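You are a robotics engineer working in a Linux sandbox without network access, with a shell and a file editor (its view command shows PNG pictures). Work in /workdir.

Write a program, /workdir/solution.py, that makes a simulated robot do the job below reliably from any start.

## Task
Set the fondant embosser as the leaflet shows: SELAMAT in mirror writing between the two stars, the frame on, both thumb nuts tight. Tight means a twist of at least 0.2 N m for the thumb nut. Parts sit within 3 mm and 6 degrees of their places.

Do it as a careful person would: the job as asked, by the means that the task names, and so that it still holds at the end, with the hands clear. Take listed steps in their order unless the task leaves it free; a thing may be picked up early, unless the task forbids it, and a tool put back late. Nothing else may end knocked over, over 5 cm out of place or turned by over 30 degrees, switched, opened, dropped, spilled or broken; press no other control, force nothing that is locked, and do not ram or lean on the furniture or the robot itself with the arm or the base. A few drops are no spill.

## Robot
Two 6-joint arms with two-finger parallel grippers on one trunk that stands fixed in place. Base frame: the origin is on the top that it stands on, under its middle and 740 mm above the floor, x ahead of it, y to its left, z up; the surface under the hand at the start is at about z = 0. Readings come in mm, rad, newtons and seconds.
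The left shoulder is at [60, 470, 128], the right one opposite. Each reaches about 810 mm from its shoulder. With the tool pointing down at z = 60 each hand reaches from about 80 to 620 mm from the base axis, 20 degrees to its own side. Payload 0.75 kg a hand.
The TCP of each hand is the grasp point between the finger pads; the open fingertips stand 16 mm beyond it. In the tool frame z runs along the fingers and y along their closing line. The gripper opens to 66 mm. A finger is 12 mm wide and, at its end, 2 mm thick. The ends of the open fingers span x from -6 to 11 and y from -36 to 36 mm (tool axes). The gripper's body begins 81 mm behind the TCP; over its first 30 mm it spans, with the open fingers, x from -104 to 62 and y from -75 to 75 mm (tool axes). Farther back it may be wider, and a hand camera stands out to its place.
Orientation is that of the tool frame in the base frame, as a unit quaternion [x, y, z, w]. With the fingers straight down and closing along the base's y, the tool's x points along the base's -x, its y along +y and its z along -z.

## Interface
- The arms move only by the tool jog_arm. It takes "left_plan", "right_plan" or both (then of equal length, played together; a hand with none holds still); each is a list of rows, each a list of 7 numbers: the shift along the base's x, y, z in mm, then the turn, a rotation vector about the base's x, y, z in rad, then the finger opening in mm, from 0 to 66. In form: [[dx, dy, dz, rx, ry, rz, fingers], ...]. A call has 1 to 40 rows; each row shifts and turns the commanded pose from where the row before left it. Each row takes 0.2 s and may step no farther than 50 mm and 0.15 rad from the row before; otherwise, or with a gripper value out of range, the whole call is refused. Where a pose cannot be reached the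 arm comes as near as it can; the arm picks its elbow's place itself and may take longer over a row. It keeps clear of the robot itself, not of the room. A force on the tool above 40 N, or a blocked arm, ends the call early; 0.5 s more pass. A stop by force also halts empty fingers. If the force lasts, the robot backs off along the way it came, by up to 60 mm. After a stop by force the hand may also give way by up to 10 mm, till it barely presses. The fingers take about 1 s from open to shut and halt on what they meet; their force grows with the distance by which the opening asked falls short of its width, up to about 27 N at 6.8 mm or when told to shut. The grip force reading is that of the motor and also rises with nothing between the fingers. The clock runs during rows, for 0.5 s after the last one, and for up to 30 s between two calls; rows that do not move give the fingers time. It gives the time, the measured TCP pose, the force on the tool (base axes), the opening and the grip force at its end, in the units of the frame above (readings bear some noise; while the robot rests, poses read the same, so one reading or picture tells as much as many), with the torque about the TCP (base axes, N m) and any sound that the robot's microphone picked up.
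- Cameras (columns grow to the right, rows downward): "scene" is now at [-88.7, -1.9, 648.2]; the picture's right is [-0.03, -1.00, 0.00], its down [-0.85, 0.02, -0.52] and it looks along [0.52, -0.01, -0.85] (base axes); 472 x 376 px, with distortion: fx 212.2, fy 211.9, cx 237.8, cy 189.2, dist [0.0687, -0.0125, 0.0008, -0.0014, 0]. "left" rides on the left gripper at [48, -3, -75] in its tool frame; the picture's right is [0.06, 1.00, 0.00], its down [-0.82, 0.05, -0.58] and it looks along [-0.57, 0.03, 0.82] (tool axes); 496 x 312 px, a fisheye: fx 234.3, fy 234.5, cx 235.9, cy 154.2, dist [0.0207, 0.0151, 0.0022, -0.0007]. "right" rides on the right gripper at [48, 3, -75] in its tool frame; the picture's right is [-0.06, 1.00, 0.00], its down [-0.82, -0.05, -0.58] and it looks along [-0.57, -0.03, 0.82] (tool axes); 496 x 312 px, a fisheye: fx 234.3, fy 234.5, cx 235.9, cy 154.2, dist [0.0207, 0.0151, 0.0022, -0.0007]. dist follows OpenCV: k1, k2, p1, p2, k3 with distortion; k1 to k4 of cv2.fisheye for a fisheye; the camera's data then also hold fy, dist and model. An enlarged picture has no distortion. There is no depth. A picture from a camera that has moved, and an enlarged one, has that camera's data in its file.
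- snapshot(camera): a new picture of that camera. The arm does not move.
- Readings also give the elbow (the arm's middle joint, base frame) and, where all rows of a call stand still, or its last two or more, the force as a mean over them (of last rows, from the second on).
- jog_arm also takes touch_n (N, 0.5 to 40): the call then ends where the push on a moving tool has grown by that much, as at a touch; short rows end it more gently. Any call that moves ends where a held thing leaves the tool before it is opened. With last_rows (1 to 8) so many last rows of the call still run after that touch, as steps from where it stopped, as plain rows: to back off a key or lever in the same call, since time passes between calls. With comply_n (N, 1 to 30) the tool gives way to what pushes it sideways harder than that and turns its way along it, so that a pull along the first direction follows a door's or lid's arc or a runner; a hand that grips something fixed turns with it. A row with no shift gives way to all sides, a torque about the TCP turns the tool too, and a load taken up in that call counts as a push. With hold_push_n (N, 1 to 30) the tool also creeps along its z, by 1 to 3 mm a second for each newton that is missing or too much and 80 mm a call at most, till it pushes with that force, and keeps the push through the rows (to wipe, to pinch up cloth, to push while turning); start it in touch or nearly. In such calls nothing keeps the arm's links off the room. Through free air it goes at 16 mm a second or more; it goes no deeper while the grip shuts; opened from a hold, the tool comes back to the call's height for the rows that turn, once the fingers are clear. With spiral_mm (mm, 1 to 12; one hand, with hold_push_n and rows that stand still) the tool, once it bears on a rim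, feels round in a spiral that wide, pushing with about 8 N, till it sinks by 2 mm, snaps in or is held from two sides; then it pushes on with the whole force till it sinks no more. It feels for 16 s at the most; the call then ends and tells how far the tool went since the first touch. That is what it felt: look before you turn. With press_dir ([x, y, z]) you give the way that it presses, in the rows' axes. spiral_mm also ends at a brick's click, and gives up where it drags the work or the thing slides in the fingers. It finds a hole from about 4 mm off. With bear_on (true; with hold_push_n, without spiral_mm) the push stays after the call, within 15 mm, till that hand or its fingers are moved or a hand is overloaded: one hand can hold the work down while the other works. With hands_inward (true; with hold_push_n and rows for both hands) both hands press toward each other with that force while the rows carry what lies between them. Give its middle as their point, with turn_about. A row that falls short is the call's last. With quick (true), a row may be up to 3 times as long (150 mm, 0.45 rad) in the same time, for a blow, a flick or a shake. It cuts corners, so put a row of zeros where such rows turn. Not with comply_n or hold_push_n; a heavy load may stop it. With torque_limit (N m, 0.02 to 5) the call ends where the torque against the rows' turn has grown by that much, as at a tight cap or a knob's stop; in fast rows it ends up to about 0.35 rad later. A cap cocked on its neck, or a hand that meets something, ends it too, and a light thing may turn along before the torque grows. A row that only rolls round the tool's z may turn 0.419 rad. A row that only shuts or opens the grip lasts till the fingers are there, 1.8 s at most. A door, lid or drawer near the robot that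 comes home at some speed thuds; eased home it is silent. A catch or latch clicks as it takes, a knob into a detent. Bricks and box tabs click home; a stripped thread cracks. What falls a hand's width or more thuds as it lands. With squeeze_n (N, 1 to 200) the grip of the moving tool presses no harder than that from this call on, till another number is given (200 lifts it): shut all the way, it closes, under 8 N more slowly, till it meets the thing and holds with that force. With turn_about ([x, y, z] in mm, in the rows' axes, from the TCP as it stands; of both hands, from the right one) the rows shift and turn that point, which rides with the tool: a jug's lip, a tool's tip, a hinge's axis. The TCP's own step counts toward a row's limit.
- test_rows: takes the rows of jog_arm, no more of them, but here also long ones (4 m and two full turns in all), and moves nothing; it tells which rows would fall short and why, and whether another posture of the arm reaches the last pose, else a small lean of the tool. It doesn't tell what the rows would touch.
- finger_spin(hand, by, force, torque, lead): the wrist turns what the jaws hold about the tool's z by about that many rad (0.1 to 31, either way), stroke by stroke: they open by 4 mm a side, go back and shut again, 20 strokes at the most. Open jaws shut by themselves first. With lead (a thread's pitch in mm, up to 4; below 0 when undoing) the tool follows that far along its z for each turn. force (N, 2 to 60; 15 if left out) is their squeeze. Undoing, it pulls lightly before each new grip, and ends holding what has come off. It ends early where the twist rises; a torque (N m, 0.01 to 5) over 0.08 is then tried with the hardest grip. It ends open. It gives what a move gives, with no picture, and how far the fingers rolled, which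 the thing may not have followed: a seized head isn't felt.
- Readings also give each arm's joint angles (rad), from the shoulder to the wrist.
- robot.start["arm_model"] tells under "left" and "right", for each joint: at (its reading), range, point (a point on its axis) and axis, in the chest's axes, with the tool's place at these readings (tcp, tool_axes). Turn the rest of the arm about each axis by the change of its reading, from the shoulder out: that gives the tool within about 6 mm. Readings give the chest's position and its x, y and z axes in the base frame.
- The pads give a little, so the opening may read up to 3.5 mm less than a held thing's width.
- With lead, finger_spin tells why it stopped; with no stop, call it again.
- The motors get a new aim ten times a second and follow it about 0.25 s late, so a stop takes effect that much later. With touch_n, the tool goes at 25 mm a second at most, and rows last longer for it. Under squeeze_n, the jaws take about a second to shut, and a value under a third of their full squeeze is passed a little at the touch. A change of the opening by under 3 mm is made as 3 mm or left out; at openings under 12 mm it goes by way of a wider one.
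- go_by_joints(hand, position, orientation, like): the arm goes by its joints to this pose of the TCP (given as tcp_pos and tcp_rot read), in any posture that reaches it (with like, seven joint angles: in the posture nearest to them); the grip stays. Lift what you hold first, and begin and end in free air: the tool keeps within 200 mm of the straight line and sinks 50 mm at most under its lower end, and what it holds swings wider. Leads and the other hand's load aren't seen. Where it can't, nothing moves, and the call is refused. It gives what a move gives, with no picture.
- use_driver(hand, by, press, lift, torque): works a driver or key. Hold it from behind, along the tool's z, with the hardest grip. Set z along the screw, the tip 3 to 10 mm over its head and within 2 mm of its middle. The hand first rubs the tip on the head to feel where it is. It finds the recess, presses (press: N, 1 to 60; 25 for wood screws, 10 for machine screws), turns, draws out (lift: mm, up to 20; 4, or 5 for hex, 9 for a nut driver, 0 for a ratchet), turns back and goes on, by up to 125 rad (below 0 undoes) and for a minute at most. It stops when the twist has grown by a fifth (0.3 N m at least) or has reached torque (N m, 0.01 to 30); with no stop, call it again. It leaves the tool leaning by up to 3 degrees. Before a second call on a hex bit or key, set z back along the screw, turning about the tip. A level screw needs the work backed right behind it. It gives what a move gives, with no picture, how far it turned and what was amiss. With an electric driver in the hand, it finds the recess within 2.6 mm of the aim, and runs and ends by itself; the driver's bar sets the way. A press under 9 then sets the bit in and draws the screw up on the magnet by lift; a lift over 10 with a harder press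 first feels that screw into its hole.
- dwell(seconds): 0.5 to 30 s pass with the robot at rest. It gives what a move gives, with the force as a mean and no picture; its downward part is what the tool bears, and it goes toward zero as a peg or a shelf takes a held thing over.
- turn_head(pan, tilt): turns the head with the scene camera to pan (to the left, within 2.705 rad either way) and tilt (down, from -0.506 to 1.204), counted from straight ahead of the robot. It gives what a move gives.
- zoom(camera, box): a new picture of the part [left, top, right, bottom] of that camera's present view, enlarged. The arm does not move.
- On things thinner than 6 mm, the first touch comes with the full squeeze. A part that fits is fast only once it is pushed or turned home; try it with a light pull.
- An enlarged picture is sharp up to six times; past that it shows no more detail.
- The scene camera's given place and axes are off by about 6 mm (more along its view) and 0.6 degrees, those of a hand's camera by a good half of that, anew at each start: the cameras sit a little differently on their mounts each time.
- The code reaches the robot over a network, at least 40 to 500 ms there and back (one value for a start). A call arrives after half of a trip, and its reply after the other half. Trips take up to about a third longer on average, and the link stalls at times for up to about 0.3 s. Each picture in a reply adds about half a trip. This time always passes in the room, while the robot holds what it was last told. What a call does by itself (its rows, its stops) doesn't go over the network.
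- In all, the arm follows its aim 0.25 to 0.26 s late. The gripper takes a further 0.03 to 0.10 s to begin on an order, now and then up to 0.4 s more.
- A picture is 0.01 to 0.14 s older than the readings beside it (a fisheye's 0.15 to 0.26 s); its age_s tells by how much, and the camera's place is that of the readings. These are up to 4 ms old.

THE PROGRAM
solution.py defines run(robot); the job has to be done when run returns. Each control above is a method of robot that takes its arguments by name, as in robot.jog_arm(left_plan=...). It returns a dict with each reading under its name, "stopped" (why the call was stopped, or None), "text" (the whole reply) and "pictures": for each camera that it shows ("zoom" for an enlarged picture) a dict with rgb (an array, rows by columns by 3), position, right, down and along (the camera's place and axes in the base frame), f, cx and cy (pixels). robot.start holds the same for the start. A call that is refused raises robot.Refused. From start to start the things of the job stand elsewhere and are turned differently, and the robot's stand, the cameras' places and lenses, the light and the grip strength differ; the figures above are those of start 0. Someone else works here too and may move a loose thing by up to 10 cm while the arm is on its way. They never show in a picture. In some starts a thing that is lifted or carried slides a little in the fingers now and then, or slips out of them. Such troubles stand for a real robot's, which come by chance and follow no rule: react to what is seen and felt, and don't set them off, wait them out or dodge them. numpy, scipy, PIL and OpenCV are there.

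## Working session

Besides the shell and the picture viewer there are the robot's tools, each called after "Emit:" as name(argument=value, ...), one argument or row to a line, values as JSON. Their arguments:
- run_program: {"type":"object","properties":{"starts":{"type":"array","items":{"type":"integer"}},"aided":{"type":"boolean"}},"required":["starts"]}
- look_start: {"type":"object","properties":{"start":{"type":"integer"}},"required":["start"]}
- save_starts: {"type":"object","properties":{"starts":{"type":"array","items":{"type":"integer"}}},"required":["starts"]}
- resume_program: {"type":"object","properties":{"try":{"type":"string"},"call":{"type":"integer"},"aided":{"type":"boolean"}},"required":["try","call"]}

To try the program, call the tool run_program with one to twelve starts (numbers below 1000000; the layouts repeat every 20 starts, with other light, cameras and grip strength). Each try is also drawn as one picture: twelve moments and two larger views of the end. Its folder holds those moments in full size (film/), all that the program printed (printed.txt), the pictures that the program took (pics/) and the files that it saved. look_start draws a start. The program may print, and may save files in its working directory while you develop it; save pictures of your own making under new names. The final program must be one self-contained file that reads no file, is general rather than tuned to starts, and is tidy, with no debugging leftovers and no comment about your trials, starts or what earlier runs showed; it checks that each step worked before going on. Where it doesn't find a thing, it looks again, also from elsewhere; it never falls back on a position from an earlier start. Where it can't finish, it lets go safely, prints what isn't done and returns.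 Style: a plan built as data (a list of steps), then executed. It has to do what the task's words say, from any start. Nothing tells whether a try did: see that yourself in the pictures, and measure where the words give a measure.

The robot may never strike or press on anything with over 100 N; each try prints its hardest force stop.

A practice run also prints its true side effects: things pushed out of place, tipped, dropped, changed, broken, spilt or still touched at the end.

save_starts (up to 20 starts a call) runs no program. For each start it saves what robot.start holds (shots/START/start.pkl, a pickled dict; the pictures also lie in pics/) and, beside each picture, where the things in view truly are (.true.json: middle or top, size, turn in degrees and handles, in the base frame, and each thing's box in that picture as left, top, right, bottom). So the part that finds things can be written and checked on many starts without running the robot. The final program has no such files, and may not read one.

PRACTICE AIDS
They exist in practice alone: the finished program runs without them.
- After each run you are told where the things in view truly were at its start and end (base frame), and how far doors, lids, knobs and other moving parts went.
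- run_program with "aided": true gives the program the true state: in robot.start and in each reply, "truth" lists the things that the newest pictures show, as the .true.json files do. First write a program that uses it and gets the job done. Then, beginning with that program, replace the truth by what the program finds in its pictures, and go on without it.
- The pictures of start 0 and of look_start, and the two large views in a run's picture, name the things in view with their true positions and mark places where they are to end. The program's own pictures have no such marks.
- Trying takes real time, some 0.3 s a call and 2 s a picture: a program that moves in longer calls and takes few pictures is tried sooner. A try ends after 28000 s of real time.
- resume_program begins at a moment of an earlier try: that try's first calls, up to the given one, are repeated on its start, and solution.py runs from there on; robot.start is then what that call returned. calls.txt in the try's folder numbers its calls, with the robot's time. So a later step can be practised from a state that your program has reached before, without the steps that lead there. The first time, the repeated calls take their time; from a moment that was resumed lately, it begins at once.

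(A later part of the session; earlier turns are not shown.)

Emit:
run_program(
  starts=[200,201,202,203,204,205,206,207,208,209,210,211],
  aided=true,
)

```text
start 200: the program ran to its end; ended at 1138 s after 694 calls; force stops 0; side effects: none; picture: runs/047_start200/film.png
truly, at the start (base frame, mm): star tile middle [230.0, 268.0, 26.0], turned 48.0 degrees; letter t tile middle [239.0, -301.0, 26.0], turned 96.0 degrees; letter a tile middle [428.0, 157.0, 26.0], turned -172.0 degrees; letter m tile middle [352.0, -236.0, 26.0], turned -39.0 degrees; letter a tile middle [191.0, 4.0, 26.0], turned 34.0 degrees; letter l tile middle [188.0, -104.0, 26.0], turned 164.0 degrees; letter e tile middle [389.0, 216.0, 26.0], turned -17.0 degrees; letter s tile middle [366.0, 272.0, 26.0], turned 110.0 degrees; star tile middle [368.0, -285.0, 26.0], turned -92.0 degrees; clamp frame middle [425.0, -35.0, 28.0], turned -90.0 degrees; thumb nut middle [425.0, -245.0, 24.0], turned 180.0 degrees; thumb nut middle [425.0, -310.0, 24.0], turned 180.0 degrees; embosser bed middle [305.0, -35.0, 34.0], turned -90.0 degrees; embosser work board middle [325.0, -35.0, 12.0], turned -90.0 degrees; fondant embosser leaflet middle [642.0, -19.0, 133.0], turned -89.0 degrees
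truly, at the end (base frame, mm): star tile middle [306.0, 63.0, 38.0], turned 90.0 degrees; letter t tile middle [305.0, 38.0, 38.0], turned -90.0 degrees; letter a tile middle [305.0, -35.0, 38.0], turned -90.0 degrees; letter m tile middle [305.0, -10.0, 38.0], turned -90.0 degrees; letter a tile middle [305.0, 15.0, 38.0], turned -90.0 degrees; letter l tile middle [305.0, -60.0, 38.0], turned -90.0 degrees; letter e tile middle [306.0, -84.0, 38.0], turned -90.0 degrees; letter s tile middle [305.0, -109.0, 38.0], turned 90.0 degrees; star tile middle [305.0, -133.0, 38.0], turned -90.0 degrees; clamp frame middle [374.0, -34.0, 24.0], turned -90.0 degrees; thumb nut middle [425.0, -245.0, 24.0], turned 180.0 degrees; thumb nut middle [425.0, -310.0, 24.0], turned 180.0 degrees
seat the frame: the part is not where it was
seat the frame: the part doesn't go home
Not done: seat the frame; seat the left thumb nut; tighten the left thumb nut; seat the right thumb nut; tighten the right thumb nut; survey the finis
calls 694 pictures 282 cpu 139

start 201: the program ran to its end; ended at 2199 s after 1153 calls; force stops 0; side effects: none; picture: runs/047_start201/film.png
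truly, at the start (base frame, mm): star tile middle [178.0, 211.0, 26.0], turned -96.0 degrees; letter t tile middle [176.0, -262.0, 26.0], turned -118.0 degrees; letter a tile middle [334.0, 158.0, 26.0], turned -106.0 degrees; letter m tile middle [304.0, -245.0, 26.0], turned -121.0 degrees; letter a tile middle [233.0, 325.0, 26.0], turned -60.0 degrees; letter l tile middle [228.0, -113.0, 26.0], turned 15.0 degrees; letter e tile middle [372.0, 317.0, 26.0], turned 139.0 degrees; letter s tile middle [422.0, 186.0, 26.0], turned -11.0 degrees; star tile middle [329.0, -350.0, 26.0], turned 13.0 degrees; clamp frame middle [425.0, -35.0, 28.0], turned -90.0 degrees; thumb nut middle [425.0, -245.0, 24.0], turned 180.0 degrees; thumb nut middle [425.0, -310.0, 24.0], turned 180.0 degrees; embosser bed middle [305.0, -35.0, 34.0], turned -90.0 degrees; embosser work board middle [325.0, -35.0, 12.0], turned -90.0 degrees; fondant embosser leaflet middle [615.0, 90.0, 133.0], turned -91.0 degrees
truly, at the end (base frame, mm): star tile middle [305.0, 63.0, 38.0], turned -90.0 degrees; letter t tile middle [306.0, 38.0, 38.0], turned -90.0 degrees; letter a tile middle [305.0, 14.0, 38.0], turned -90.0 degrees; letter m tile middle [305.0, -11.0, 38.0], turned -90.0 degrees; letter a tile middle [305.0, -36.0, 38.0], turned -90.0 degrees; letter l tile middle [305.0, -60.0, 38.0], turned -90.0 degrees; letter e tile middle [305.0, -85.0, 38.0], turned -90.0 degrees; letter s tile middle [305.0, -109.0, 38.0], turned 90.0 degrees; star tile middle [305.0, -134.0, 38.0], turned 90.0 degrees; clamp frame middle [305.0, -35.0, 35.0], turned -90.0 degrees; thumb nut middle [306.0, 103.0, 49.0], turned -65.0 degrees; thumb nut middle [305.0, -173.0, 49.0], turned 172.0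 degrees
seat the frame: the part is not where it was
seat the left thumb nut: the part is not where it was
seat the right thumb nut: the part is not where it was
The embosser is set.
calls 1153 pictures 417 cpu 312

start 202: the program ran to its end; ended at 1677 s after 853 calls; force stops 0; side effects: none; picture: runs/047_start202/film.png
truly, at the start (base frame, mm): star tile middle [207.0, 235.0, 26.0], turned -110.0 degrees; letter t tile middle [203.0, -130.0, 26.0], turned -67.0 degrees; letter a tile middle [345.0, 225.0, 26.0], turned -87.0 degrees; letter m tile middle [345.0, -195.0, 26.0], turned -93.0 degrees; letter a tile middle [177.0, 8.0, 26.0], turned -79.0 degrees; letter l tile middle [213.0, -279.0, 26.0], turned 128.0 degrees; letter e tile middle [401.0, 367.0, 26.0], turned 108.0 degrees; letter s tile middle [281.0, 374.0, 26.0], turned -116.0 degrees; star tile middle [449.0, -349.0, 26.0], turned 142.0 degrees; clamp frame middle [425.0, 15.0, 28.0], turned -90.0 degrees; thumb nut middle [425.0, -195.0, 24.0], turned 180.0 degrees; thumb nut middle [428.0, -240.0, 24.0], turned 3.0 degrees; embosser bed middle [305.0, 15.0, 34.0], turned -90.0 degrees; embosser work board middle [325.0, 15.0, 12.0], turned -90.0 degrees; fondant embosser leaflet middle [605.0, 60.0, 133.0], turned -87.0 degrees
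truly, at the end (base frame, mm): star tile middle [305.0, 113.0, 38.0], turned -89.0 degrees; letter t tile middle [305.0, 88.0, 38.0], turned -89.0 degrees; letter a tile middle [305.0, 15.0, 38.0], turned -90.0 degrees; letter m tile middle [305.0, 39.0, 38.0], turned -90.0 degrees; letter a tile middle [304.0, 64.0, 38.0], turned -90.0 degrees; letter l tile middle [305.0, -10.0, 38.0], turned -90.0 degrees; letter e tile middle [304.0, -34.0, 38.0], turned -90.0 degrees; letter s tile middle [305.0, -59.0, 38.0], turned -90.0 degrees; star tile middle [305.0, -83.0, 38.0], turned 90.0 degrees; clamp frame middle [305.0, 15.0, 35.0], turned -90.0 degrees; thumb nut middle [305.0, 153.0, 49.0], turned -37.0 degrees; thumb nut middle [305.0, -123.0, 49.0], turned -121.0 degrees
seat the frame: the part is not where it was
seat the left thumb nut: the part is not where it was
seat the right thumb nut: the part is not where it was
The embosser is set.
calls 853 pictures 287 cpu 186

start 203: the program ran to its end; ended at 792 s after 492 calls; force stops 0; side effects: none; picture: runs/047_start203/film.png
truly, at the start (base frame, mm): star tile middle [230.0, 279.0, 26.0], turned -94.0 degrees; letter t tile middle [162.0, -291.0, 20.0], turned -117.0 degrees; letter a tile middle [372.0, -38.0, 26.0], turned 179.0 degrees; letter m tile middle [312.0, -243.0, 26.0], turned 110.0 degrees; letter a tile middle [182.0, 22.0, 26.0], turned -135.0 degrees; letter l tile middle [273.0, -362.0, 26.0], turned -111.0 degrees; letter e tile middle [347.0, 187.0, 26.0], turned -77.0 degrees; letter s tile middle [501.0, 231.0, 10.0], turned -5.0 degrees; star tile middle [353.0, -339.0, 26.0], turned -31.0 degrees; clamp frame middle [425.0, -35.0, 28.0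], turned -90.0 degrees; thumb nut middle [435.0, -223.0, 24.0], turned -10.0 degrees; thumb nut middle [425.0, -310.0, 24.0], turned 180.0 degrees; embosser bed middle [305.0, -35.0, 34.0], turned -90.0 degrees; embosser work board middle [325.0, -35.0, 12.0], turned -90.0 degrees; fondant embosser leaflet middle [626.0, -64.0, 133.0], turned -80.0 degrees
truly, at the end (base frame, mm): star tile middle [305.0, 63.0, 38.0], turned -89.0 degrees; letter t tile middle [305.0, 39.0, 38.0], turned -90.0 degrees; letter a tile middle [305.0, 13.0, 38.0], turned -90.0 degrees; letter m tile middle [306.0, -10.0, 38.0], turned -90.0 degrees; letter a tile middle [305.0, -36.0, 38.0], turned -90.0 degrees; letter l tile middle [305.0, -60.0, 38.0], turned -90.0 degrees; letter e tile middle [305.0, -85.0, 38.0], turned -90.0 degrees; letter s tile middle [305.0, -108.0, 38.0], turned 90.0 degrees; star tile middle [304.0, -133.0, 38.0], turned -90.0 degrees; clamp frame middle [328.0, -36.0, 45.0], turned -90.0 degrees; thumb nut middle [435.0, -223.0, 24.0], turned -10.0 degrees; thumb nut middle [425.0, -310.0, 24.0], turned 180.0 degrees
seat the frame: the bed is not where it was
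seat the frame: no hand can bring the part
seat the frame: the part is not where it was
Not done: seat the frame; seat the left thumb nut; tighten the left thumb nut; seat the right thumb nut; tighten the right thumb nut; survey the finis
calls 492 pictures 241 cpu 135

start 204: the program ran to its end; ended at 1502 s after 837 calls; force stops 0; side effects: none; picture: runs/047_start204/film.png
truly, at the start (base frame, mm): star tile middle [228.0, 318.0, 26.0], turned 54.0 degrees; letter t tile middle [204.0, -140.0, 26.0], turned -124.0 degrees; letter a tile middle [387.0, 159.0, 26.0], turned 45.0 degrees; letter m tile middle [369.0, -236.0, 26.0], turned 73.0 degrees; letter a tile middle [197.0, 139.0, 26.0], turned -63.0 degrees; letter l tile middle [218.0, 37.0, 26.0], turned 28.0 degrees; letter e tile middle [308.0, 200.0, 26.0], turned 114.0 degrees; letter s tile middle [416.0, 272.0, 26.0], turned 164.0 degrees; star tile middle [403.0, -394.0, 26.0], turned 30.0 degrees; clamp frame middle [425.0, -35.0, 28.0], turned -90.0 degrees; thumb nut middle [420.0, -237.0, 24.0], turned 162.0 degrees; thumb nut middle [425.0, -310.0, 24.0], turned 180.0 degrees; embosser bed middle [305.0, -35.0, 34.0], turned -90.0 degrees; embosser work board middle [325.0, -35.0, 12.0], turned -90.0 degrees; fondant embosser leaflet middle [620.0, -87.0, 133.0], turned -89.0 degrees
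truly, at the end (base frame, mm): star tile middle [305.0, 63.0, 38.0], turned 90.0 degrees; letter t tile middle [305.0, 39.0, 38.0], turned -90.0 degrees; letter a tile middle [306.0, -34.0, 38.0], turned -90.0 degrees; letter m tile middle [305.0, -11.0, 38.0], turned -91.0 degrees; letter a tile middle [306.0, 13.0, 38.0], turned -90.0 degrees; letter l tile middle [305.0, -60.0, 38.0], turned -90.0 degrees; letter e tile middle [306.0, -84.0, 38.0], turned -90.0 degrees; letter s tile middle [305.0, -109.0, 38.0], turned 90.0 degrees; star tile middle [305.0, -133.0, 38.0], turned 90.0 degrees; clamp frame middle [306.0, -36.0, 35.0], turned -90.0 degrees; thumb nut middle [255.0, 19.0, 30.0], turned 19.0 degrees; thumb nut middle [425.0, -310.0, 24.0], turned 180.0 degrees
seat the frame: the part is not where it was
seat the left thumb nut: the part is not where it was
seat the left thumb nut: the part is nowhere to be seen
Not done: seat the left thumb nut; tighten the left thumb nut; seat the right thumb nut; tighten the right thumb nut; survey the finished embosser
calls 837 pictures 424 cpu 211

start 205: the program ran to its end; ended at 2007 s after 1173 calls; force stops 0; side effects: none; picture: runs/047_start205/film.png
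truly, at the start (base frame, mm): star tile middle [242.0, 301.0, 26.0], turned 173.0 degrees; letter t tile middle [186.0, -279.0, 26.0], turned -146.0 degrees; letter a tile middle [371.0, 36.0, 26.0], turned -173.0 degrees; letter m tile middle [315.0, -249.0, 26.0], turned 8.0 degrees; letter a tile middle [158.0, 130.0, 19.0], turned 77.0 degrees; letter l tile middle [212.0, -383.0, 26.0], turned 150.0 degrees; letter e tile middle [289.0, 265.0, 26.0], turned 93.0 degrees; letter s tile middle [322.0, 217.0, 26.0], turned 56.0 degrees; star tile middle [288.0, -390.0, 26.0], turned -28.0 degrees; clamp frame middle [425.0, -35.0, 28.0], turned -90.0 degrees; thumb nut middle [425.0, -245.0, 24.0], turned 180.0 degrees; thumb nut middle [425.0, -310.0, 24.0], turned 180.0 degrees; embosser bed middle [305.0, -35.0, 34.0], turned -90.0 degrees; embosser work board middle [325.0, -35.0, 12.0], turned -90.0 degrees; fondant embosser leaflet middle [612.0, -69.0, 133.0], turned -95.0 degrees
truly, at the end (base frame, mm): star tile middle [305.0, 63.0, 38.0], turned 90.0 degrees; letter t tile middle [305.0, 38.0, 38.0], turned -90.0 degrees; letter a tile middle [305.0, 14.0, 38.0], turned -90.0 degrees; letter m tile middle [305.0, -11.0, 38.0], turned -90.0 degrees; letter a tile middle [304.0, -35.0, 38.0], turned -90.0 degrees; letter l tile middle [305.0, -60.0, 38.0], turned -90.0 degrees; letter e tile middle [304.0, -84.0, 38.0], turned -91.0 degrees; letter s tile middle [304.0, -109.0, 38.0], turned 90.0 degrees; star tile middle [305.0, -133.0, 38.0], turned -90.0 degrees; clamp frame middle [305.0, -35.0, 35.0], turned -90.0 degrees; thumb nut middle [305.0, 103.0, 49.0], turned -168.0 degrees; thumb nut middle [304.0, -173.0, 49.0], turned 132.0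 degrees
seat the frame: the part is not where it was
seat the frame: the part doesn't go home
seat the left thumb nut: the part is not where it was
seat the right thumb nut: the part is not where it was
The embosser is set.
calls 1173 pictures 341 cpu 173

start 206: the program ran to its end; ended at 1600 s after 883 calls; force stops 0; side effects: none; picture: runs/047_start206/film.png
truly, at the start (base frame, mm): star tile middle [230.0, 154.0, 26.0], turned 67.0 degrees; letter t tile middle [143.0, -322.0, 10.0], turned -145.0 degrees; letter a tile middle [372.0, 154.0, 26.0], turned 105.0 degrees; letter m tile middle [368.0, -247.0, 26.0], turned -173.0 degrees; letter a tile middle [145.0, 161.0, 10.0], turned 52.0 degrees; letter l tile middle [228.0, -359.0, 26.0], turned -70.0 degrees; letter e tile middle [460.0, 203.0, 26.0], turned -29.0 degrees; letter s tile middle [333.0, 302.0, 26.0], turned -75.0 degrees; star tile middle [316.0, -333.0, 26.0], turned -138.0 degrees; clamp frame middle [425.0, -35.0, 28.0], turned -90.0 degrees; thumb nut middle [425.0, -245.0, 24.0], turned 180.0 degrees; thumb nut middle [425.0, -310.0, 24.0], turned 180.0 degrees; embosser bed middle [305.0, -35.0, 34.0], turned -90.0 degrees; embosser work board middle [325.0, -35.0, 12.0], turned -90.0 degrees; fondant embosser leaflet middle [628.0, -102.0, 133.0], turned -86.0 degrees
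truly, at the end (base frame, mm): star tile middle [305.0, 63.0, 38.0], turned 90.0 degrees; letter t tile middle [305.0, 39.0, 38.0], turned -90.0 degrees; letter a tile middle [305.0, 14.0, 38.0], turned -90.0 degrees; letter m tile middle [305.0, -11.0, 38.0], turned -90.0 degrees; letter a tile middle [305.0, -35.0, 38.0], turned -90.0 degrees; letter l tile middle [305.0, -59.0, 38.0], turned -90.0 degrees; letter e tile middle [305.0, -84.0, 38.0], turned -90.0 degrees; letter s tile middle [305.0, -108.0, 38.0], turned -90.0 degrees; star tile middle [305.0, -133.0, 38.0], turned -90.0 degrees; clamp frame middle [306.0, -36.0, 35.0], turned -90.0 degrees; thumb nut middle [249.0, 17.0, 26.0], turned -164.0 degrees; thumb nut middle [425.0, -310.0, 24.0], turned 180.0 degrees; embosser bed middle [305.0, -35.0, 34.0], turned -90.0 degrees
seat the L in pocket 6: the part is not where it was
seat the frame: the part is not where it was
seat the frame: the bed is not where it was
seat the left thumb nut: the part is not where it was
seat the left thumb nut: the part is nowhere to be seen
Not done: seat the left thumb nut; tighten the left thumb nut; seat the right thumb nut; tighten the right thumb nut; survey the finished embosser
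calls 883 pictures 425 cpu 289

start 207: the program ran to its end; ended at 2290 s after 1188 calls; force stops 0; side effects: none; picture: runs/047_start207/film.png
truly, at the start (base frame, mm): star tile middle [145.0, 148.0, 10.0], turned 156.0 degrees; letter t tile middle [157.0, -271.0, 19.0], turned 81.0 degrees; letter a tile middle [388.0, 153.0, 26.0], turned -28.0 degrees; letter m tile middle [316.0, -240.0, 26.0], turned 81.0 degrees; letter a tile middle [201.0, -61.0, 26.0], turned -125.0 degrees; letter l tile middle [141.0, 28.0, 10.0], turned -39.0 degrees; letter e tile middle [289.0, 271.0, 26.0], turned -170.0 degrees; letter s tile middle [451.0, 257.0, 26.0], turned 154.0 degrees; star tile middle [301.0, -340.0, 26.0], turned 90.0 degrees; clamp frame middle [425.0, -35.0, 28.0], turned -90.0 degrees; thumb nut middle [425.0, -245.0, 24.0], turned 180.0 degrees; thumb nut middle [431.0, -317.0, 24.0], turned 104.0 degrees; embosser bed middle [305.0, -35.0, 34.0], turned -90.0 degrees; embosser work board middle [325.0, -35.0, 12.0], turned -90.0 degrees; fondant embosser leaflet middle [596.0, 8.0, 133.0], turned -90.0 degrees
truly, at the end (base frame, mm): star tile middle [305.0, 63.0, 38.0], turned -90.0 degrees; letter t tile middle [304.0, 38.0, 38.0], turned -90.0 degrees; letter a tile middle [304.0, -36.0, 38.0], turned -91.0 degrees; letter m tile middle [304.0, -11.0, 38.0], turned -91.0 degrees; letter a tile middle [304.0, 14.0, 38.0], turned -91.0 degrees; letter l tile middle [303.0, -60.0, 38.0], turned -90.0 degrees; letter e tile middle [303.0, -85.0, 38.0], turned -91.0 degrees; letter s tile middle [303.0, -109.0, 38.0], turned 89.0 degrees; star tile middle [303.0, -134.0, 38.0], turned 90.0 degrees; clamp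 frame middle [304.0, -36.0, 35.0], turned -90.0 degrees; thumb nut middle [305.0, 102.0, 49.0], turned -68.0 degrees; thumb nut middle [303.0, -174.0, 49.0], turned -137.0 degrees
calibrate right: the camera doesn't show the fingertips
seat the frame: the part is not where it was
seat the left thumb nut: the part is not where it was
seat the right thumb nut: the part is not where it was
Not done: seat the frame
calls 1188 pictures 496 cpu 280

start 208: the program ran to its end; ended at 795 s after 537 calls; force stops 0; side effects: none; picture: runs/047_start208/film.png
truly, at the start (base frame, mm): star tile middle [225.0, 286.0, 26.0], turned -124.0 degrees; letter t tile middle [161.0, -298.0, 19.0], turned 90.0 degrees; letter a tile middle [345.0, 175.0, 26.0], turned -87.0 degrees; letter m tile middle [372.0, -252.0, 26.0], turned 82.0 degrees; letter a tile middle [182.0, 141.0, 26.0], turned 179.0 degrees; letter l tile middle [236.0, -38.0, 26.0], turned -175.0 degrees; letter e tile middle [466.0, 226.0, 26.0], turned -91.0 degrees; letter s tile middle [324.0, 232.0, 26.0], turned -97.0 degrees; star tile middle [377.0, -402.0, 26.0], turned 15.0 degrees; clamp frame middle [425.0, -35.0, 28.0], turned -90.0 degrees; thumb nut middle [425.0, -245.0, 24.0], turned 180.0 degrees; thumb nut middle [425.0, -310.0, 24.0], turned 180.0 degrees; embosser bed middle [305.0, -35.0, 34.0], turned -90.0 degrees; embosser work board middle [325.0, -35.0, 12.0], turned -90.0 degrees; fondant embosser leaflet middle [622.0, -103.0, 133.0], turned -94.0 degrees
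truly, at the end (base frame, mm): star tile middle [304.0, 63.0, 38.0], turned -90.0 degrees; letter t tile middle [304.0, 38.0, 38.0], turned -90.0 degrees; letter a tile middle [305.0, 14.0, 38.0], turned -90.0 degrees; letter m tile middle [305.0, -11.0, 38.0], turned -90.0 degrees; letter a tile middle [304.0, -35.0, 38.0], turned -90.0 degrees; letter l tile middle [305.0, -60.0, 38.0], turned -90.0 degrees; letter e tile middle [306.0, -84.0, 38.0], turned -90.0 degrees; letter s tile middle [305.0, -108.0, 38.0], turned -90.0 degrees; star tile middle [305.0, -134.0, 38.0], turned 90.0 degrees; clamp frame middle [362.0, -38.0, 25.0], turned -89.0 degrees; thumb nut middle [425.0, -245.0, 24.0], turned 180.0 degrees; thumb nut middle [425.0, -310.0, 24.0], turned 180.0 degrees
seat the frame: the part is not where it was
Not done: seat the frame; seat the left thumb nut; tighten the left thumb nut; seat the right thumb nut; tighten the right thumb nut; survey the finis
calls 537 pictures 279 cpu 139

start 209: the program ran to its end; ended at 2616 s after 1224 calls; force stops 0; side effects: none; picture: runs/047_start209/film.png
truly, at the start (base frame, mm): star tile middle [270.0, 320.0, 26.0], turned -146.0 degrees; letter t tile middle [203.0, -134.0, 26.0], turned -167.0 degrees; letter a tile middle [370.0, 51.0, 26.0], turned 174.0 degrees; letter m tile middle [347.0, -228.0, 26.0], turned -93.0 degrees; letter a tile middle [202.0, 21.0, 26.0], turned 119.0 degrees; letter l tile middle [217.0, -213.0, 26.0], turned 47.0 degrees; letter e tile middle [394.0, 317.0, 26.0], turned -97.0 degrees; letter s tile middle [452.0, 259.0, 26.0], turned -157.0 degrees; star tile middle [381.0, -373.0, 26.0], turned 168.0 degrees; clamp frame middle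 [425.0, -35.0, 28.0], turned -90.0 degrees; thumb nut middle [407.0, -252.0, 24.0], turned 123.0 degrees; thumb nut middle [423.0, -320.0, 24.0], turned 59.0 degrees; embosser bed middle [305.0, -35.0, 34.0], turned -90.0 degrees; embosser work board middle [325.0, -35.0, 12.0], turned -90.0 degrees; fondant embosser leaflet middle [620.0, 1.0, 133.0], turned -94.0 degrees
truly, at the end (base frame, mm): star tile middle [305.0, 63.0, 38.0], turned -90.0 degrees; letter t tile middle [305.0, 39.0, 38.0], turned -90.0 degrees; letter a tile middle [305.0, 15.0, 38.0], turned -91.0 degrees; letter m tile middle [305.0, -10.0, 38.0], turned -90.0 degrees; letter a tile middle [305.0, -35.0, 38.0], turned -90.0 degrees; letter l tile middle [305.0, -59.0, 38.0], turned -90.0 degrees; letter e tile middle [305.0, -84.0, 38.0], turned -90.0 degrees; letter s tile middle [305.0, -108.0, 38.0], turned -90.0 degrees; star tile middle [305.0, -133.0, 38.0], turned -90.0 degrees; clamp frame middle [305.0, -35.0, 35.0], turned -90.0 degrees; thumb nut middle [305.0, -173.0, 49.0], turned -58.0 degrees; thumb nut middle [305.0, 103.0, 49.0], turned -115.0 degrees; embosser bed middle [305.0, -35.0, 34.0], turned -90.0 degrees
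seat the frame: the part doesn't go home
seat the frame: the part is not where it was
seat the left thumb nut: the part is not where it was
seat the right thumb nut: the part is not where it was
The embosser is set.
calls 1224 pictures 387 cpu 217

start 210: the program ran to its end; ended at 898 s after 550 calls; force stops 0; side effects: none; picture: runs/047_start210/film.png
truly, at the start (base frame, mm): star tile middle [214.0, 88.0, 26.0], turned 114.0 degrees; letter t tile middle [159.0, -325.0, 10.0], turned 17.0 degrees; letter a tile middle [376.0, 164.0, 26.0], turned -109.0 degrees; letter m tile middle [345.0, -245.0, 26.0], turned -93.0 degrees; letter a tile middle [185.0, 284.0, 26.0], turned -68.0 degrees; letter l tile middle [205.0, -177.0, 26.0], turned 158.0 degrees; letter e tile middle [416.0, 238.0, 26.0], turned 131.0 degrees; letter s tile middle [352.0, 205.0, 26.0], turned 104.0 degrees; star tile middle [327.0, -407.0, 26.0], turned -157.0 degrees; clamp frame middle [425.0, -35.0, 28.0], turned -90.0 degrees; thumb nut middle [425.0, -245.0, 24.0], turned 180.0 degrees; thumb nut middle [440.0, -296.0, 24.0], turned 134.0 degrees; embosser bed middle [305.0, -35.0, 34.0], turned -90.0 degrees; embosser work board middle [325.0, -35.0, 12.0], turned -90.0 degrees; fondant embosser leaflet middle [613.0, -152.0, 133.0], turned -83.0 degrees
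truly, at the end (base frame, mm): star tile middle [304.0, 63.0, 38.0], turned 90.0 degrees; letter t tile middle [306.0, 38.0, 38.0], turned -90.0 degrees; letter a tile middle [305.0, 14.0, 38.0], turned -91.0 degrees; letter m tile middle [305.0, -11.0, 38.0], turned -90.0 degrees; letter a tile middle [305.0, -35.0, 38.0], turned -91.0 degrees; letter l tile middle [305.0, -60.0, 38.0], turned -90.0 degrees; letter e tile middle [304.0, -84.0, 38.0], turned -90.0 degrees; letter s tile middle [305.0, -109.0, 38.0], turned 90.0 degrees; star tile middle [305.0, -134.0, 38.0], turned -90.0 degrees; clamp frame middle [354.0, -39.0, 27.0], turned -90.0 degrees; thumb nut middle [425.0, -245.0, 24.0], turned 180.0 degrees; thumb nut middle [440.0, -296.0, 24.0], turned 134.0 degrees; fondant embosser leaflet middle [613.0, -152.0, 133.0], turned -83.0 degrees
seat the frame: the part is not where it was
Not done: seat the frame; seat the left thumb nut; tighten the left thumb nut; seat the right thumb nut; tighten the right thumb nut; survey the finis
calls 550 pictures 286 cpu 136

start 211: the program ran to its end; ended at 908 s after 612 calls; force stops 0; side effects: none; picture: runs/047_start211/film.png
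truly, at the start (base frame, mm): star tile middle [248.0, 255.0, 26.0], turned -102.0 degrees; letter t tile middle [216.0, -19.0, 26.0], turned 53.0 degrees; letter a tile middle [396.0, 163.0, 26.0], turned -164.0 degrees; letter m tile middle [283.0, -228.0, 26.0], turned -50.0 degrees; letter a tile middle [235.0, 162.0, 26.0], turned 80.0 degrees; letter l tile middle [180.0, -110.0, 26.0], turned -30.0 degrees; letter e tile middle [468.0, 209.0, 26.0], turned -152.0 degrees; letter s tile middle [347.0, 270.0, 26.0], turned -34.0 degrees; star tile middle [430.0, -384.0, 26.0], turned -11.0 degrees; clamp frame middle [425.0, -35.0, 28.0], turned -90.0 degrees; thumb nut middle [433.0, -225.0, 24.0], turned -159.0 degrees; thumb nut middle [425.0, -310.0, 24.0], turned 180.0 degrees; embosser bed middle [305.0, -35.0, 34.0], turned -90.0 degrees; embosser work board middle [325.0, -35.0, 12.0], turned -90.0 degrees; fondant embosser leaflet middle [637.0, -104.0, 133.0], turned -85.0 degrees
truly, at the end (base frame, mm): star tile middle [305.0, 65.0, 38.0], turned -90.0 degrees; letter t tile middle [305.0, 40.0, 38.0], turned -90.0 degrees; letter a tile middle [306.0, -34.0, 38.0], turned -90.0 degrees; letter m tile middle [306.0, -9.0, 38.0], turned -90.0 degrees; letter a tile middle [305.0, 16.0, 38.0], turned -90.0 degrees; letter l tile middle [305.0, -58.0, 38.0], turned -90.0 degrees; letter e tile middle [306.0, -83.0, 38.0], turned -90.0 degrees; letter s tile middle [305.0, -107.0, 38.0], turned -90.0 degrees; star tile middle [305.0, -132.0, 38.0], turned 90.0 degrees; clamp frame middle [374.0, -34.0, 24.0], turned -89.0 degrees; thumb nut middle [433.0, -224.0, 24.0], turned -159.0 degrees; thumb nut middle [425.0, -309.0, 24.0], turned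 180.0 degrees; embosser bed middle [306.0, -34.0, 34.0], turned -90.0 degrees
seat the frame: the part doesn't go home
seat the frame: the part is not where it was
Not done: seat the frame; seat the left thumb nut; tighten the left thumb nut; seat the right thumb nut; tighten the right thumb nut; survey the finis
calls 612 pictures 268 cpu 142
```

```bash
cd /workdir/runs; grep -h TESTLOOK 047_start*/notes.txt | cut -c1-110 | head -50; for s in 200; do echo == $s; awk '/TESTDROP/{f=1} f' 047_start$s/notes.txt | grep -v "^  seat\|CALL" | cut -c1-170 | head -90; done
```

```text
TESTLOOK left 240 32 [array([-22.57, -91.71,  -0.62,  -0.12,   0.44,   0.32])]
TESTLOOK left 400 35 [array([ 1.69, -2.79, -0.22, -0.01, -0.01, -0.01])]
TESTLOOK right 240 49 [array([ -18.21, -134.83,   45.94,   -0.02,    0.76,   -0.02])]
TESTLOOK right 400 52 [array([ 2.43, -1.52, -0.44, -0.  , -0.18, -0.  ])]
TESTLOOK left 240 35 [array([-23.6 , -36.19,  27.14,   0.07,  -0.99,  -0.  ])]
TESTLOOK left 400 38 [array([ 0.01,  0.74,  1.44, -0.01,  0.08, -0.01])]
TESTLOOK right 240 52 [array([ 27.94, -97.34,  -1.28,  -0.  ,   0.77,   0.01])]
TESTLOOK right 400 55 [array([ 1.39,  1.7 ,  1.86, -0.01,  0.07, -0.01])]
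TESTLOOK left 240 35 [array([ -2.22, 125.39,   3.81,  -0.29,   0.13,   1.5 ])]
TESTLOOK left 400 38 [array([ 0.74,  0.81, -0.34, -0.01, -0.06, -0.  ])]
TESTLOOK right 240 52 []
TESTLOOK right 400 55 [array([ 2.13, -0.1 , -1.28,  0.  , -0.18, -0.  ])]
TESTLOOK left 240 32 [array([   2.99, -105.23,   -7.14,    0.03,   -0.88,    0.02])]
TESTLOOK left 400 35 [array([-1.1 , -0.78,  1.52, -0.01,  0.07, -0.  ])]
TESTLOOK right 240 49 [array([  -5.51, -125.41,   33.67,   -0.  ,    0.76,    0.  ])]
TESTLOOK right 400 52 [array([ 2.67, -0.7 , -1.06, -0.  , -0.18, -0.  ])]
TESTLOOK left 240 35 [array([-23.71, -34.18,  26.94,   0.09,  -1.  ,  -0.  ])]
TESTLOOK left 400 38 [array([-0.82, -0.42,  1.3 , -0.  ,  0.1 ,  0.  ])]
TESTLOOK right 240 52 [array([ -14.32, -134.87,   55.23,    0.  ,    0.79,    0.  ])]
TESTLOOK right 400 55 [array([ 2.34,  0.72,  1.22, -0.  , -0.17, -0.  ])]
TESTLOOK left 240 35 [array([   2.84, -123.2 ,  -35.5 ,    0.04,    0.96,    0.08])]
TESTLOOK left 400 38 [array([-1.42, -4.14, -4.86, -0.03,  0.03, -0.01])]
TESTLOOK right 240 52 [array([ -21.61, -134.71,   46.81,    0.01,    0.77,    0.01])]
TESTLOOK right 400 55 [array([ 2.38,  0.3 , -0.42, -0.  , -0.17, -0.  ])]
TESTLOOK left 240 35 [array([-43.06, -30.82,  13.55,  -0.01,   0.95,   0.06])]
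TESTLOOK left 400 38 [array([ 0.34, -2.54, -0.25, -0.02, -0.19, -0.01])]
TESTLOOK right 240 52 [array([  30.87, -102.6 ,   -2.51,   -0.  ,    0.77,    0.01])]
TESTLOOK right 400 55 [array([ 2.02, -0.58, -1.17, -0.01, -0.15, -0.01])]
TESTLOOK left 240 35 []
TESTLOOK left 400 38 [array([-2.68,  3.3 ,  0.52, -0.  , -0.04, -0.  ])]
TESTLOOK right 240 81 [array([   4.28, -120.18,   21.69,   -0.  ,    0.75,    0.  ])]
TESTLOOK right 400 84 [array([ 3.66, -0.56, -1.97,  0.01, -0.19, -0.  ])]
TESTLOOK left 240 35 [array([-24.62, -33.61,  27.57,   0.1 ,  -0.99,   0.  ])]
TESTLOOK left 400 38 [array([-0.96, -0.94,  0.63, -0.01, -0.01, -0.  ])]
TESTLOOK right 240 52 [array([ 31.19, -99.56,  -0.92,  -0.01,   0.78,  -0.01])]
TESTLOOK right 400 55 [array([ 2.19,  0.35,  0.26, -0.01, -0.04, -0.  ])]
TESTLOOK left 240 38 [array([ -1.09, -90.32,   3.14,   0.29,  -0.15,   0.24])]
TESTLOOK left 400 41 [array([ 0.12,  0.18,  2.59, -0.01,  0.  , -0.  ])]
TESTLOOK right 240 55 [array([  -8.04, -116.93,   34.17,    0.  ,    0.77,    0.  ])]
TESTLOOK right 400 58 [array([ 1.17,  0.68,  0.79,  0.  , -0.15, -0.  ])]
TESTLOOK left 240 35 [array([-23.02, -24.63,  24.71,   0.01,  -1.  ,  -0.02])]
TESTLOOK left 400 38 [array([-1.94,  2.27,  1.51, -0.  ,  0.09, -0.  ])]
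TESTLOOK right 240 52 [array([  -6.88, -116.46,   35.32,   -0.01,    0.78,   -0.  ])]
TESTLOOK right 400 55 [array([ 1.8 , -0.2 ,  0.29, -0.01, -0.16, -0.01])]
TESTLOOK left 240 32 [array([  -1.25, -148.56,  -16.99,    0.08,    0.58,    0.44])]
TESTLOOK left 400 35 [array([ 1.66, -1.07,  1.12, -0.01, -0.06, -0.  ])]
TESTLOOK right 240 49 [array([  28.65, -106.67,   -0.72,    0.  ,    0.77,    0.01])]
TESTLOOK right 400 52 [array([ 2.2 , -0.86,  1.42, -0.01, -0.17, -0.  ])]
== 200
TESTDROP the frame 345 [382.05 -23.31  91.64]
  see frame 349 0.6 [ 2.89  0.6   2.04  1.2   2.08 -0.14]
  bed 349 0.67 [ 0.25  0.17 -0.55 -0.04 -0.04 -0.17]
  OFF [ 2.29  0.11 38.4   1.09  1.88 -0.39] 42.24
  see frame 351 0.64 [-1.43 -0.5  -4.14 -1.65  4.31 -0.22]
  bed 351 0.7 [-0.11  0.33 -0.31 -0.03  0.    0.01]
  OFF [-1.36  0.41 25.42 -1.4   4.37 -0.24] 31.06
  settle 5 1.02 [-0.29 -1.05 -6.44 -0.41  0.49  0.08]
  see frame 360 0.6 [-3.31 -0.8  -2.16 -1.64  1.81 -0.68]
  bed 360 0.74 [ 0.1   0.08 -0.15  0.04 -0.03  0.13]
  OFF [-2.16 -0.1  20.29 -0.7  -2.45 -0.06] 23.37
  see frame 362 0.58 [-2.68 -0.02 -1.98 -0.9   0.4   0.06]
TROUBLE the part is not where it was 
STEP free_hands both hands 362 659.4
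STEP survey the parts 364 667.5
bed 0.74 [304.41 -26.79  13.97   0.06  -0.05   0.68]
frame 0.77 [383.56 -27.33  10.07  -1.19 -16.33   0.04]
  peak nut 0.58 [[ 428. -302.   26.]]
  found nut 1.39 ('nut', 0, 1.39, 0)
  peak nut 0.6 [[ 428. -236.   26.]]
  found nut 1.4 ('nut', 0, 1.4, 0)
STEP seat the frame 380 667.5
leg frame right False [383.56 -27.33  10.07] tilt 16.37 [423.64 -25.01  24.  ] lean 20.05 12
  see frame 382 0.73 [-8.86  8.24 10.44  3.06  2.17  0.65]
STEP seat the frame 382 684.7
leg frame right False [374.7  -19.09  20.51] tilt 14.29 [423.64 -25.01  24.  ] lean 15.0 12
  see frame 385 0.73 [-1.    1.52  0.43 -0.9   0.38  0.35]
  see frame 387 0.81 [ 0.33 -3.32 -0.43 -1.76  0.23 -0.33]
  settle 1 0.67 [-0.05 -0.03 -0.96 -0.89  0.58 -0.12]
  settle 2 0.66 [-0.25 -0.82 -0.19  0.01  0.19 -0.16]
  width 10.8
  see frame 395 0.82 [-0.29 -1.5   0.61  0.54  0.39  0.22]
  settle 0 0.45 [ 0.39 -0.81 -3.21 -0.15 -0.24 -0.16]
  see frame 400 0.83 [ 0.34 -3.5   1.02 -0.22  0.23  0.25]
STEP seat the frame 400 722.7
leg frame right True [422.9  -28.87  25.02] tilt 0.32 [304.41 -26.79  31.  ] lean 0.0 52
  see frame 402 0.71 [-0.32 -0.72  0.4   0.09  0.23 -0.06]
  see frame 404 0.67 [ 0.15  0.12 -0.13 -0.   -0.36  0.05]
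  settle 1 0.57 [ 0.09 -0.22  2.73  0.15 -0.65  0.3 ]
  settle 2 0.91 [ 0.98 -0.48 -0.85  0.26  0.07 -0.05]
  width 51.1
TESTDROP the frame 411 [339.83 -30.99  86.3 ]
  see frame 415 0.62 [ 1.34  0.26 -1.91  0.14  2.59 -0.  ]
  bed 415 0.57 [ 1.42  1.01  0.02 -0.   -0.16  0.05]
  OFF [ 2.79  3.75 39.81  0.48  2.32 -0.15] 42.23
  see frame 417 0.68 [ 1.12  0.01  4.28 -0.94  3.54 -0.36]
  bed 417 0.6 [ 0.18 -0.46 -0.03  0.04  0.29  0.12]
  OFF [ 0.89  0.68 35.83 -0.63  3.94 -0.02] 39.23
  see frame 419 0.67 [-1.73 -0.16  2.96 -1.61  2.77 -0.39]
  bed 419 0.61 [-0.01 -0.3  -0.6   0.2   0.3   0.08]
  OFF [-1.07  1.41 32.7  -1.15  2.91 -0.35] 37.12
  settle 5 1.16 [-0.26 -0.25 -5.15 -0.45  0.66  0.  ]
  see frame 427 0.61 [-0.74  0.54 -1.67 -0.93 -1.42  0.13]
  bed 427 0.59 [ 0.31  0.06  0.66 -0.41  0.13 -0.09]
  OFF [ 1.67  1.71 23.51  0.59 -5.06  0.34] 27.22
  settle 5 1.81 [ 0.05 -0.93 -3.67 -0.61 -0.16 -0.01]
  see frame 436 0.62 [ 2.61  0.72  0.34 -0.83  0.54  0.34]
  bed 436 0.64 [-0.06  0.17  0.    0.07 -0.08 -0.07]
  OFF [ 3.24  0.71 24.71  0.66  2.14 -0.  ] 27.52
  settle 3 0.84 [-0.52 -0.92 -6.14 -0.53  0.42  0.1 ]
  see frame 442 0.63 [ 4.02  0.3  -0.04 -0.23  0.66  0.42]
  bed 442 0.63 [ 0.45  0.14  0.75 -0.12  0.34  0.02]
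  OFF [ 1.15 -0.77 24.99  0.12  0.18  0.16] 25.4
  settle 5 1.96 [-0.12  0.36 -4.83 -0.53 -0.21  0.14]
  see frame 451 0.65 [ 4.96 -0.21 -0.15 -0.88  0.99  0.47]
  bed 451 0.66 [ 0.05  0.08  0.28 -0.02  0.33  0.02]
  OFF [ 0.75 -1.28 24.49 -0.32  0.79 -0.15] 25.68
  settle 5 1.27 [-0.32 -0.69 -6.23 -0.06  0.34  0.05]
  see frame 460 0.66 [ 5.06 -0.51  0.06 -0.59  1.55  0.17]
  bed 460 0.66 [ 0.34  0.19 -0.16 -0.01  0.22  0.03]
  OFF [ 0.02 -0.07 24.27 -0.35  0.29 -0.07] 25.33
  settle 5 1.67 [-0.04 -1.12 -4.53 -0.2  -0.07  0.13]
  see frame 469 0.57 [ 3.66 -0.57  0.45 -0.89  1.68  0.26]
TROUBLE the part is not where it was 
STEP free_hands both hands 469 830.1
STEP survey the parts 471 837.5
bed 0.7 [304.6  -26.82  14.03   0.09  -0.16   0.61]
frame 0.83 [360.12 -27.38  22.32  -0.16  16.01   0.59]
  peak nut 0.58 [[ 428. -302.   26.]]
  found nut 1.41 ('nut', 0, 1.41, 0)
  peak nut 0.6 [[ 428. -236.   26.]]
  found nut 1.39 ('nut', 0, 1.39, 0)
STEP seat the frame 487 837.5
leg frame right True [360.12 -27.38  22.32] tilt 16.01 [304.6  -26.82  31.  ] lean 6.0 52
  see frame 489 0.8 [ 0.02 -0.96 -0.86 -0.1  -0.78  0.11]
  see frame 491 0.69 [-0.28 -0.97  0.69 -0.01  0.45  0.06]
  settle 2 1.14 [-0.14 -0.21  1.77  0.34  0.1  -0.03]
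  settle 2 1.0 [ 0.95 -0.55 -0.81  0.23 -0.33  0.42]
  width 51.1
TESTDROP the frame 500 [375.52 -25.4   91.25]
```

```bash
cd /workdir/runs; grep -h -B1 TESTLOOK 047_start*/notes.txt | grep -A1 "^frame" | grep -v "^--" | awk '{if($1=="frame")printf "%s ",$2; else printf "%s%s; ", $2,$3}'; echo; for s in 200 208 210 211; do echo == $s; n=$(grep -n TESTDROP 047_start$s/notes.txt | tail -1 | cut -d: -f1); tail -n +$n 047_start$s/notes.txt | awk '/TROUBLE/{f=1} f' | grep -v "^  seat\|CALL\|peak\|found nut\|STEP" | cut -c1-150 | head -16; done
```

```text
0.48 left240; 0.81 left400; 0.7 right240; 0.82 right400; 0.75 left240; 0.82 left400; 0.69 right240; 0.81 right400; 0.51 left240; 0.82 left400; 0.82 right400; 0.74 left240; 0.82 left400; 0.66 right240; 0.81 right400; 0.72 left240; 0.82 left400; 0.7 right240; 0.81 right400; 0.74 left240; 0.81 left400; 0.72 right240; 0.82 right400; 0.73 left240; 0.81 left400; 0.67 right240; 0.82 right400; 0.81 left400; 0.67 right240; 0.82 right400; 0.73 left240; 0.81 left400; 0.7 right240; 0.81 right400; 0.62 left240; 0.81 left400; 0.66 right240; 0.82 right400; 0.73 left240; 0.81 left400; 0.68 right240; 0.82 right400; 0.51 left240; 0.82 left400; 0.73 right240; 0.82 right400; 
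== 200
TROUBLE the part doesn't go home 
bed 0.74 [304.5  -26.56  13.95   0.06  -0.03   0.67]
frame 0.74 [399.44 -32.41 -10.24  -0.16 -34.18   0.5 ]
  see frame 601 0.45 [-8.2   0.2   1.99 -0.28  0.49  0.3 ]
TROUBLE the part is not where it was 
bed 0.74 [304.51 -26.56  13.95   0.06  -0.03   0.67]
frame 0.74 [399.48 -32.45 -10.27  -0.18 -34.3    0.48]
  see frame 620 0.43 [-8.34 -1.    1.45  0.05  0.91  0.25]
TROUBLE the part is not where it was 
bed 0.74 [304.5  -26.55  13.96   0.06  -0.03   0.67]
frame 0.74 [399.44 -32.4  -10.22  -0.26 -34.28   0.46]
  see frame 639 0.43 [-8.44  0.49 -0.01  0.27  0.95  0.18]
TROUBLE the part is not where it was 
bed 0.74 [304.51 -26.56  13.95   0.06  -0.03   0.67]
frame 0.74 [399.18 -32.35  -9.88  -0.13 -34.13   0.51]
  see frame 658 0.45 [-7.58  1.21 -0.45 -0.22  0.07  0.12]
== 208
TROUBLE the part is not where it was 
bed 0.7 [302.18 -24.39  13.99   0.03  -0.15   0.26]
frame 0.79 [353.46 -26.58   9.33  -0.39  55.69   0.64]
leg frame right False [353.46 -26.58   9.33] tilt 55.69 [421.37 -23.58  24.  ] lean 24.86 12
  see frame 385 0.53 [-3.97 -0.81  9.16 -0.66 -4.28  0.39]
TROUBLE the part is not where it was 
bed 0.7 [302.18 -24.39  14.     0.02  -0.15   0.26]
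frame 0.8 [353.44 -26.58   9.35  -0.41  55.69   0.6 ]
leg frame right False [353.44 -26.58   9.35] tilt 55.69 [421.37 -23.58  24.  ] lean 24.86 12
  see frame 407 0.56 [-3.68 -1.18  9.98 -0.53 -4.18  0.39]
TROUBLE the part is not where it was 
bed 0.69 [302.16 -24.39  14.01   0.03  -0.15   0.26]
frame 0.8 [353.47 -26.54   9.31  -0.42  55.69   0.58]
leg frame right False [353.47 -26.54   9.31] tilt 55.69 [421.37 -23.58  24.  ] lean 24.86 12
  see frame 429 0.54 [-3.96 -0.75  9.6  -0.5  -3.95  0.39]
TROUBLE the part is not where it was 
== 210
TROUBLE the part is not where it was 
bed 0.62 [304.17 -31.88  13.78   0.03  -0.08  -0.11]
frame 0.82 [338.78 -35.55  13.73   0.22  55.82   0.18]
  see frame 398 0.51 [ 5.23  1.44 -1.33 -0.3  -1.92 -0.18]
TROUBLE the part is not where it was 
bed 0.62 [304.21 -31.88  13.78   0.03  -0.09  -0.13]
frame 0.82 [338.77 -35.55  13.74   0.22  55.82   0.2 ]
  see frame 420 0.56 [ 6.38  1.31 -1.99  0.32 -5.55 -0.31]
TROUBLE the part is not where it was 
bed 0.62 [304.2  -31.88  13.78   0.03  -0.08  -0.12]
frame 0.82 [338.78 -35.56  13.72   0.23  55.81   0.21]
  see frame 442 0.5 [-3.79 -1.29 -2.87 -1.49 -0.41 -0.12]
TROUBLE the part is not where it was 
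bed 0.61 [304.19 -31.88  13.78   0.03  -0.08  -0.12]
frame 0.81 [338.81 -35.54  13.68   0.21  55.83   0.16]
  see frame 464 0.51 [ 5.13  2.15 -0.85  0.5  -1.9  -0.21]
== 211
TROUBLE the part is not where it was 
bed 0.74 [302.8  -37.25  14.13   0.08   0.17  -0.22]
frame 0.73 [400.67 -45.97 -18.11  -4.37 -33.28  -1.39]
  see frame 500 0.25 [ 0.16  0.19  1.4  -0.19  1.02  0.21]
TROUBLE the part is not where it was 
bed 0.74 [302.8  -37.24  14.12   0.09   0.17  -0.21]
frame 0.73 [400.62 -46.05 -18.02  -4.19 -33.37  -1.31]
  see frame 519 0.25 [ 3.38 -0.6  -2.26 -1.04 -0.39 -0.07]
TROUBLE the part is not where it was 
bed 0.74 [302.8  -37.25  14.13   0.09   0.17  -0.22]
frame 0.73 [400.74 -46.14 -18.19  -4.13 -33.39  -1.29]
  see frame 538 0.25 [ 2.94  1.85  1.46  1.87 -0.21 -0.05]
TROUBLE the part is not where it was 
bed 0.74 [302.8  -37.24  14.13   0.09   0.17  -0.22]
frame 0.73 [400.64 -46.04 -18.06  -4.24 -33.37  -1.33]
  see frame 557 0.24 [ 0.01  1.29 -1.52  1.76 -1.31  0.38]
```

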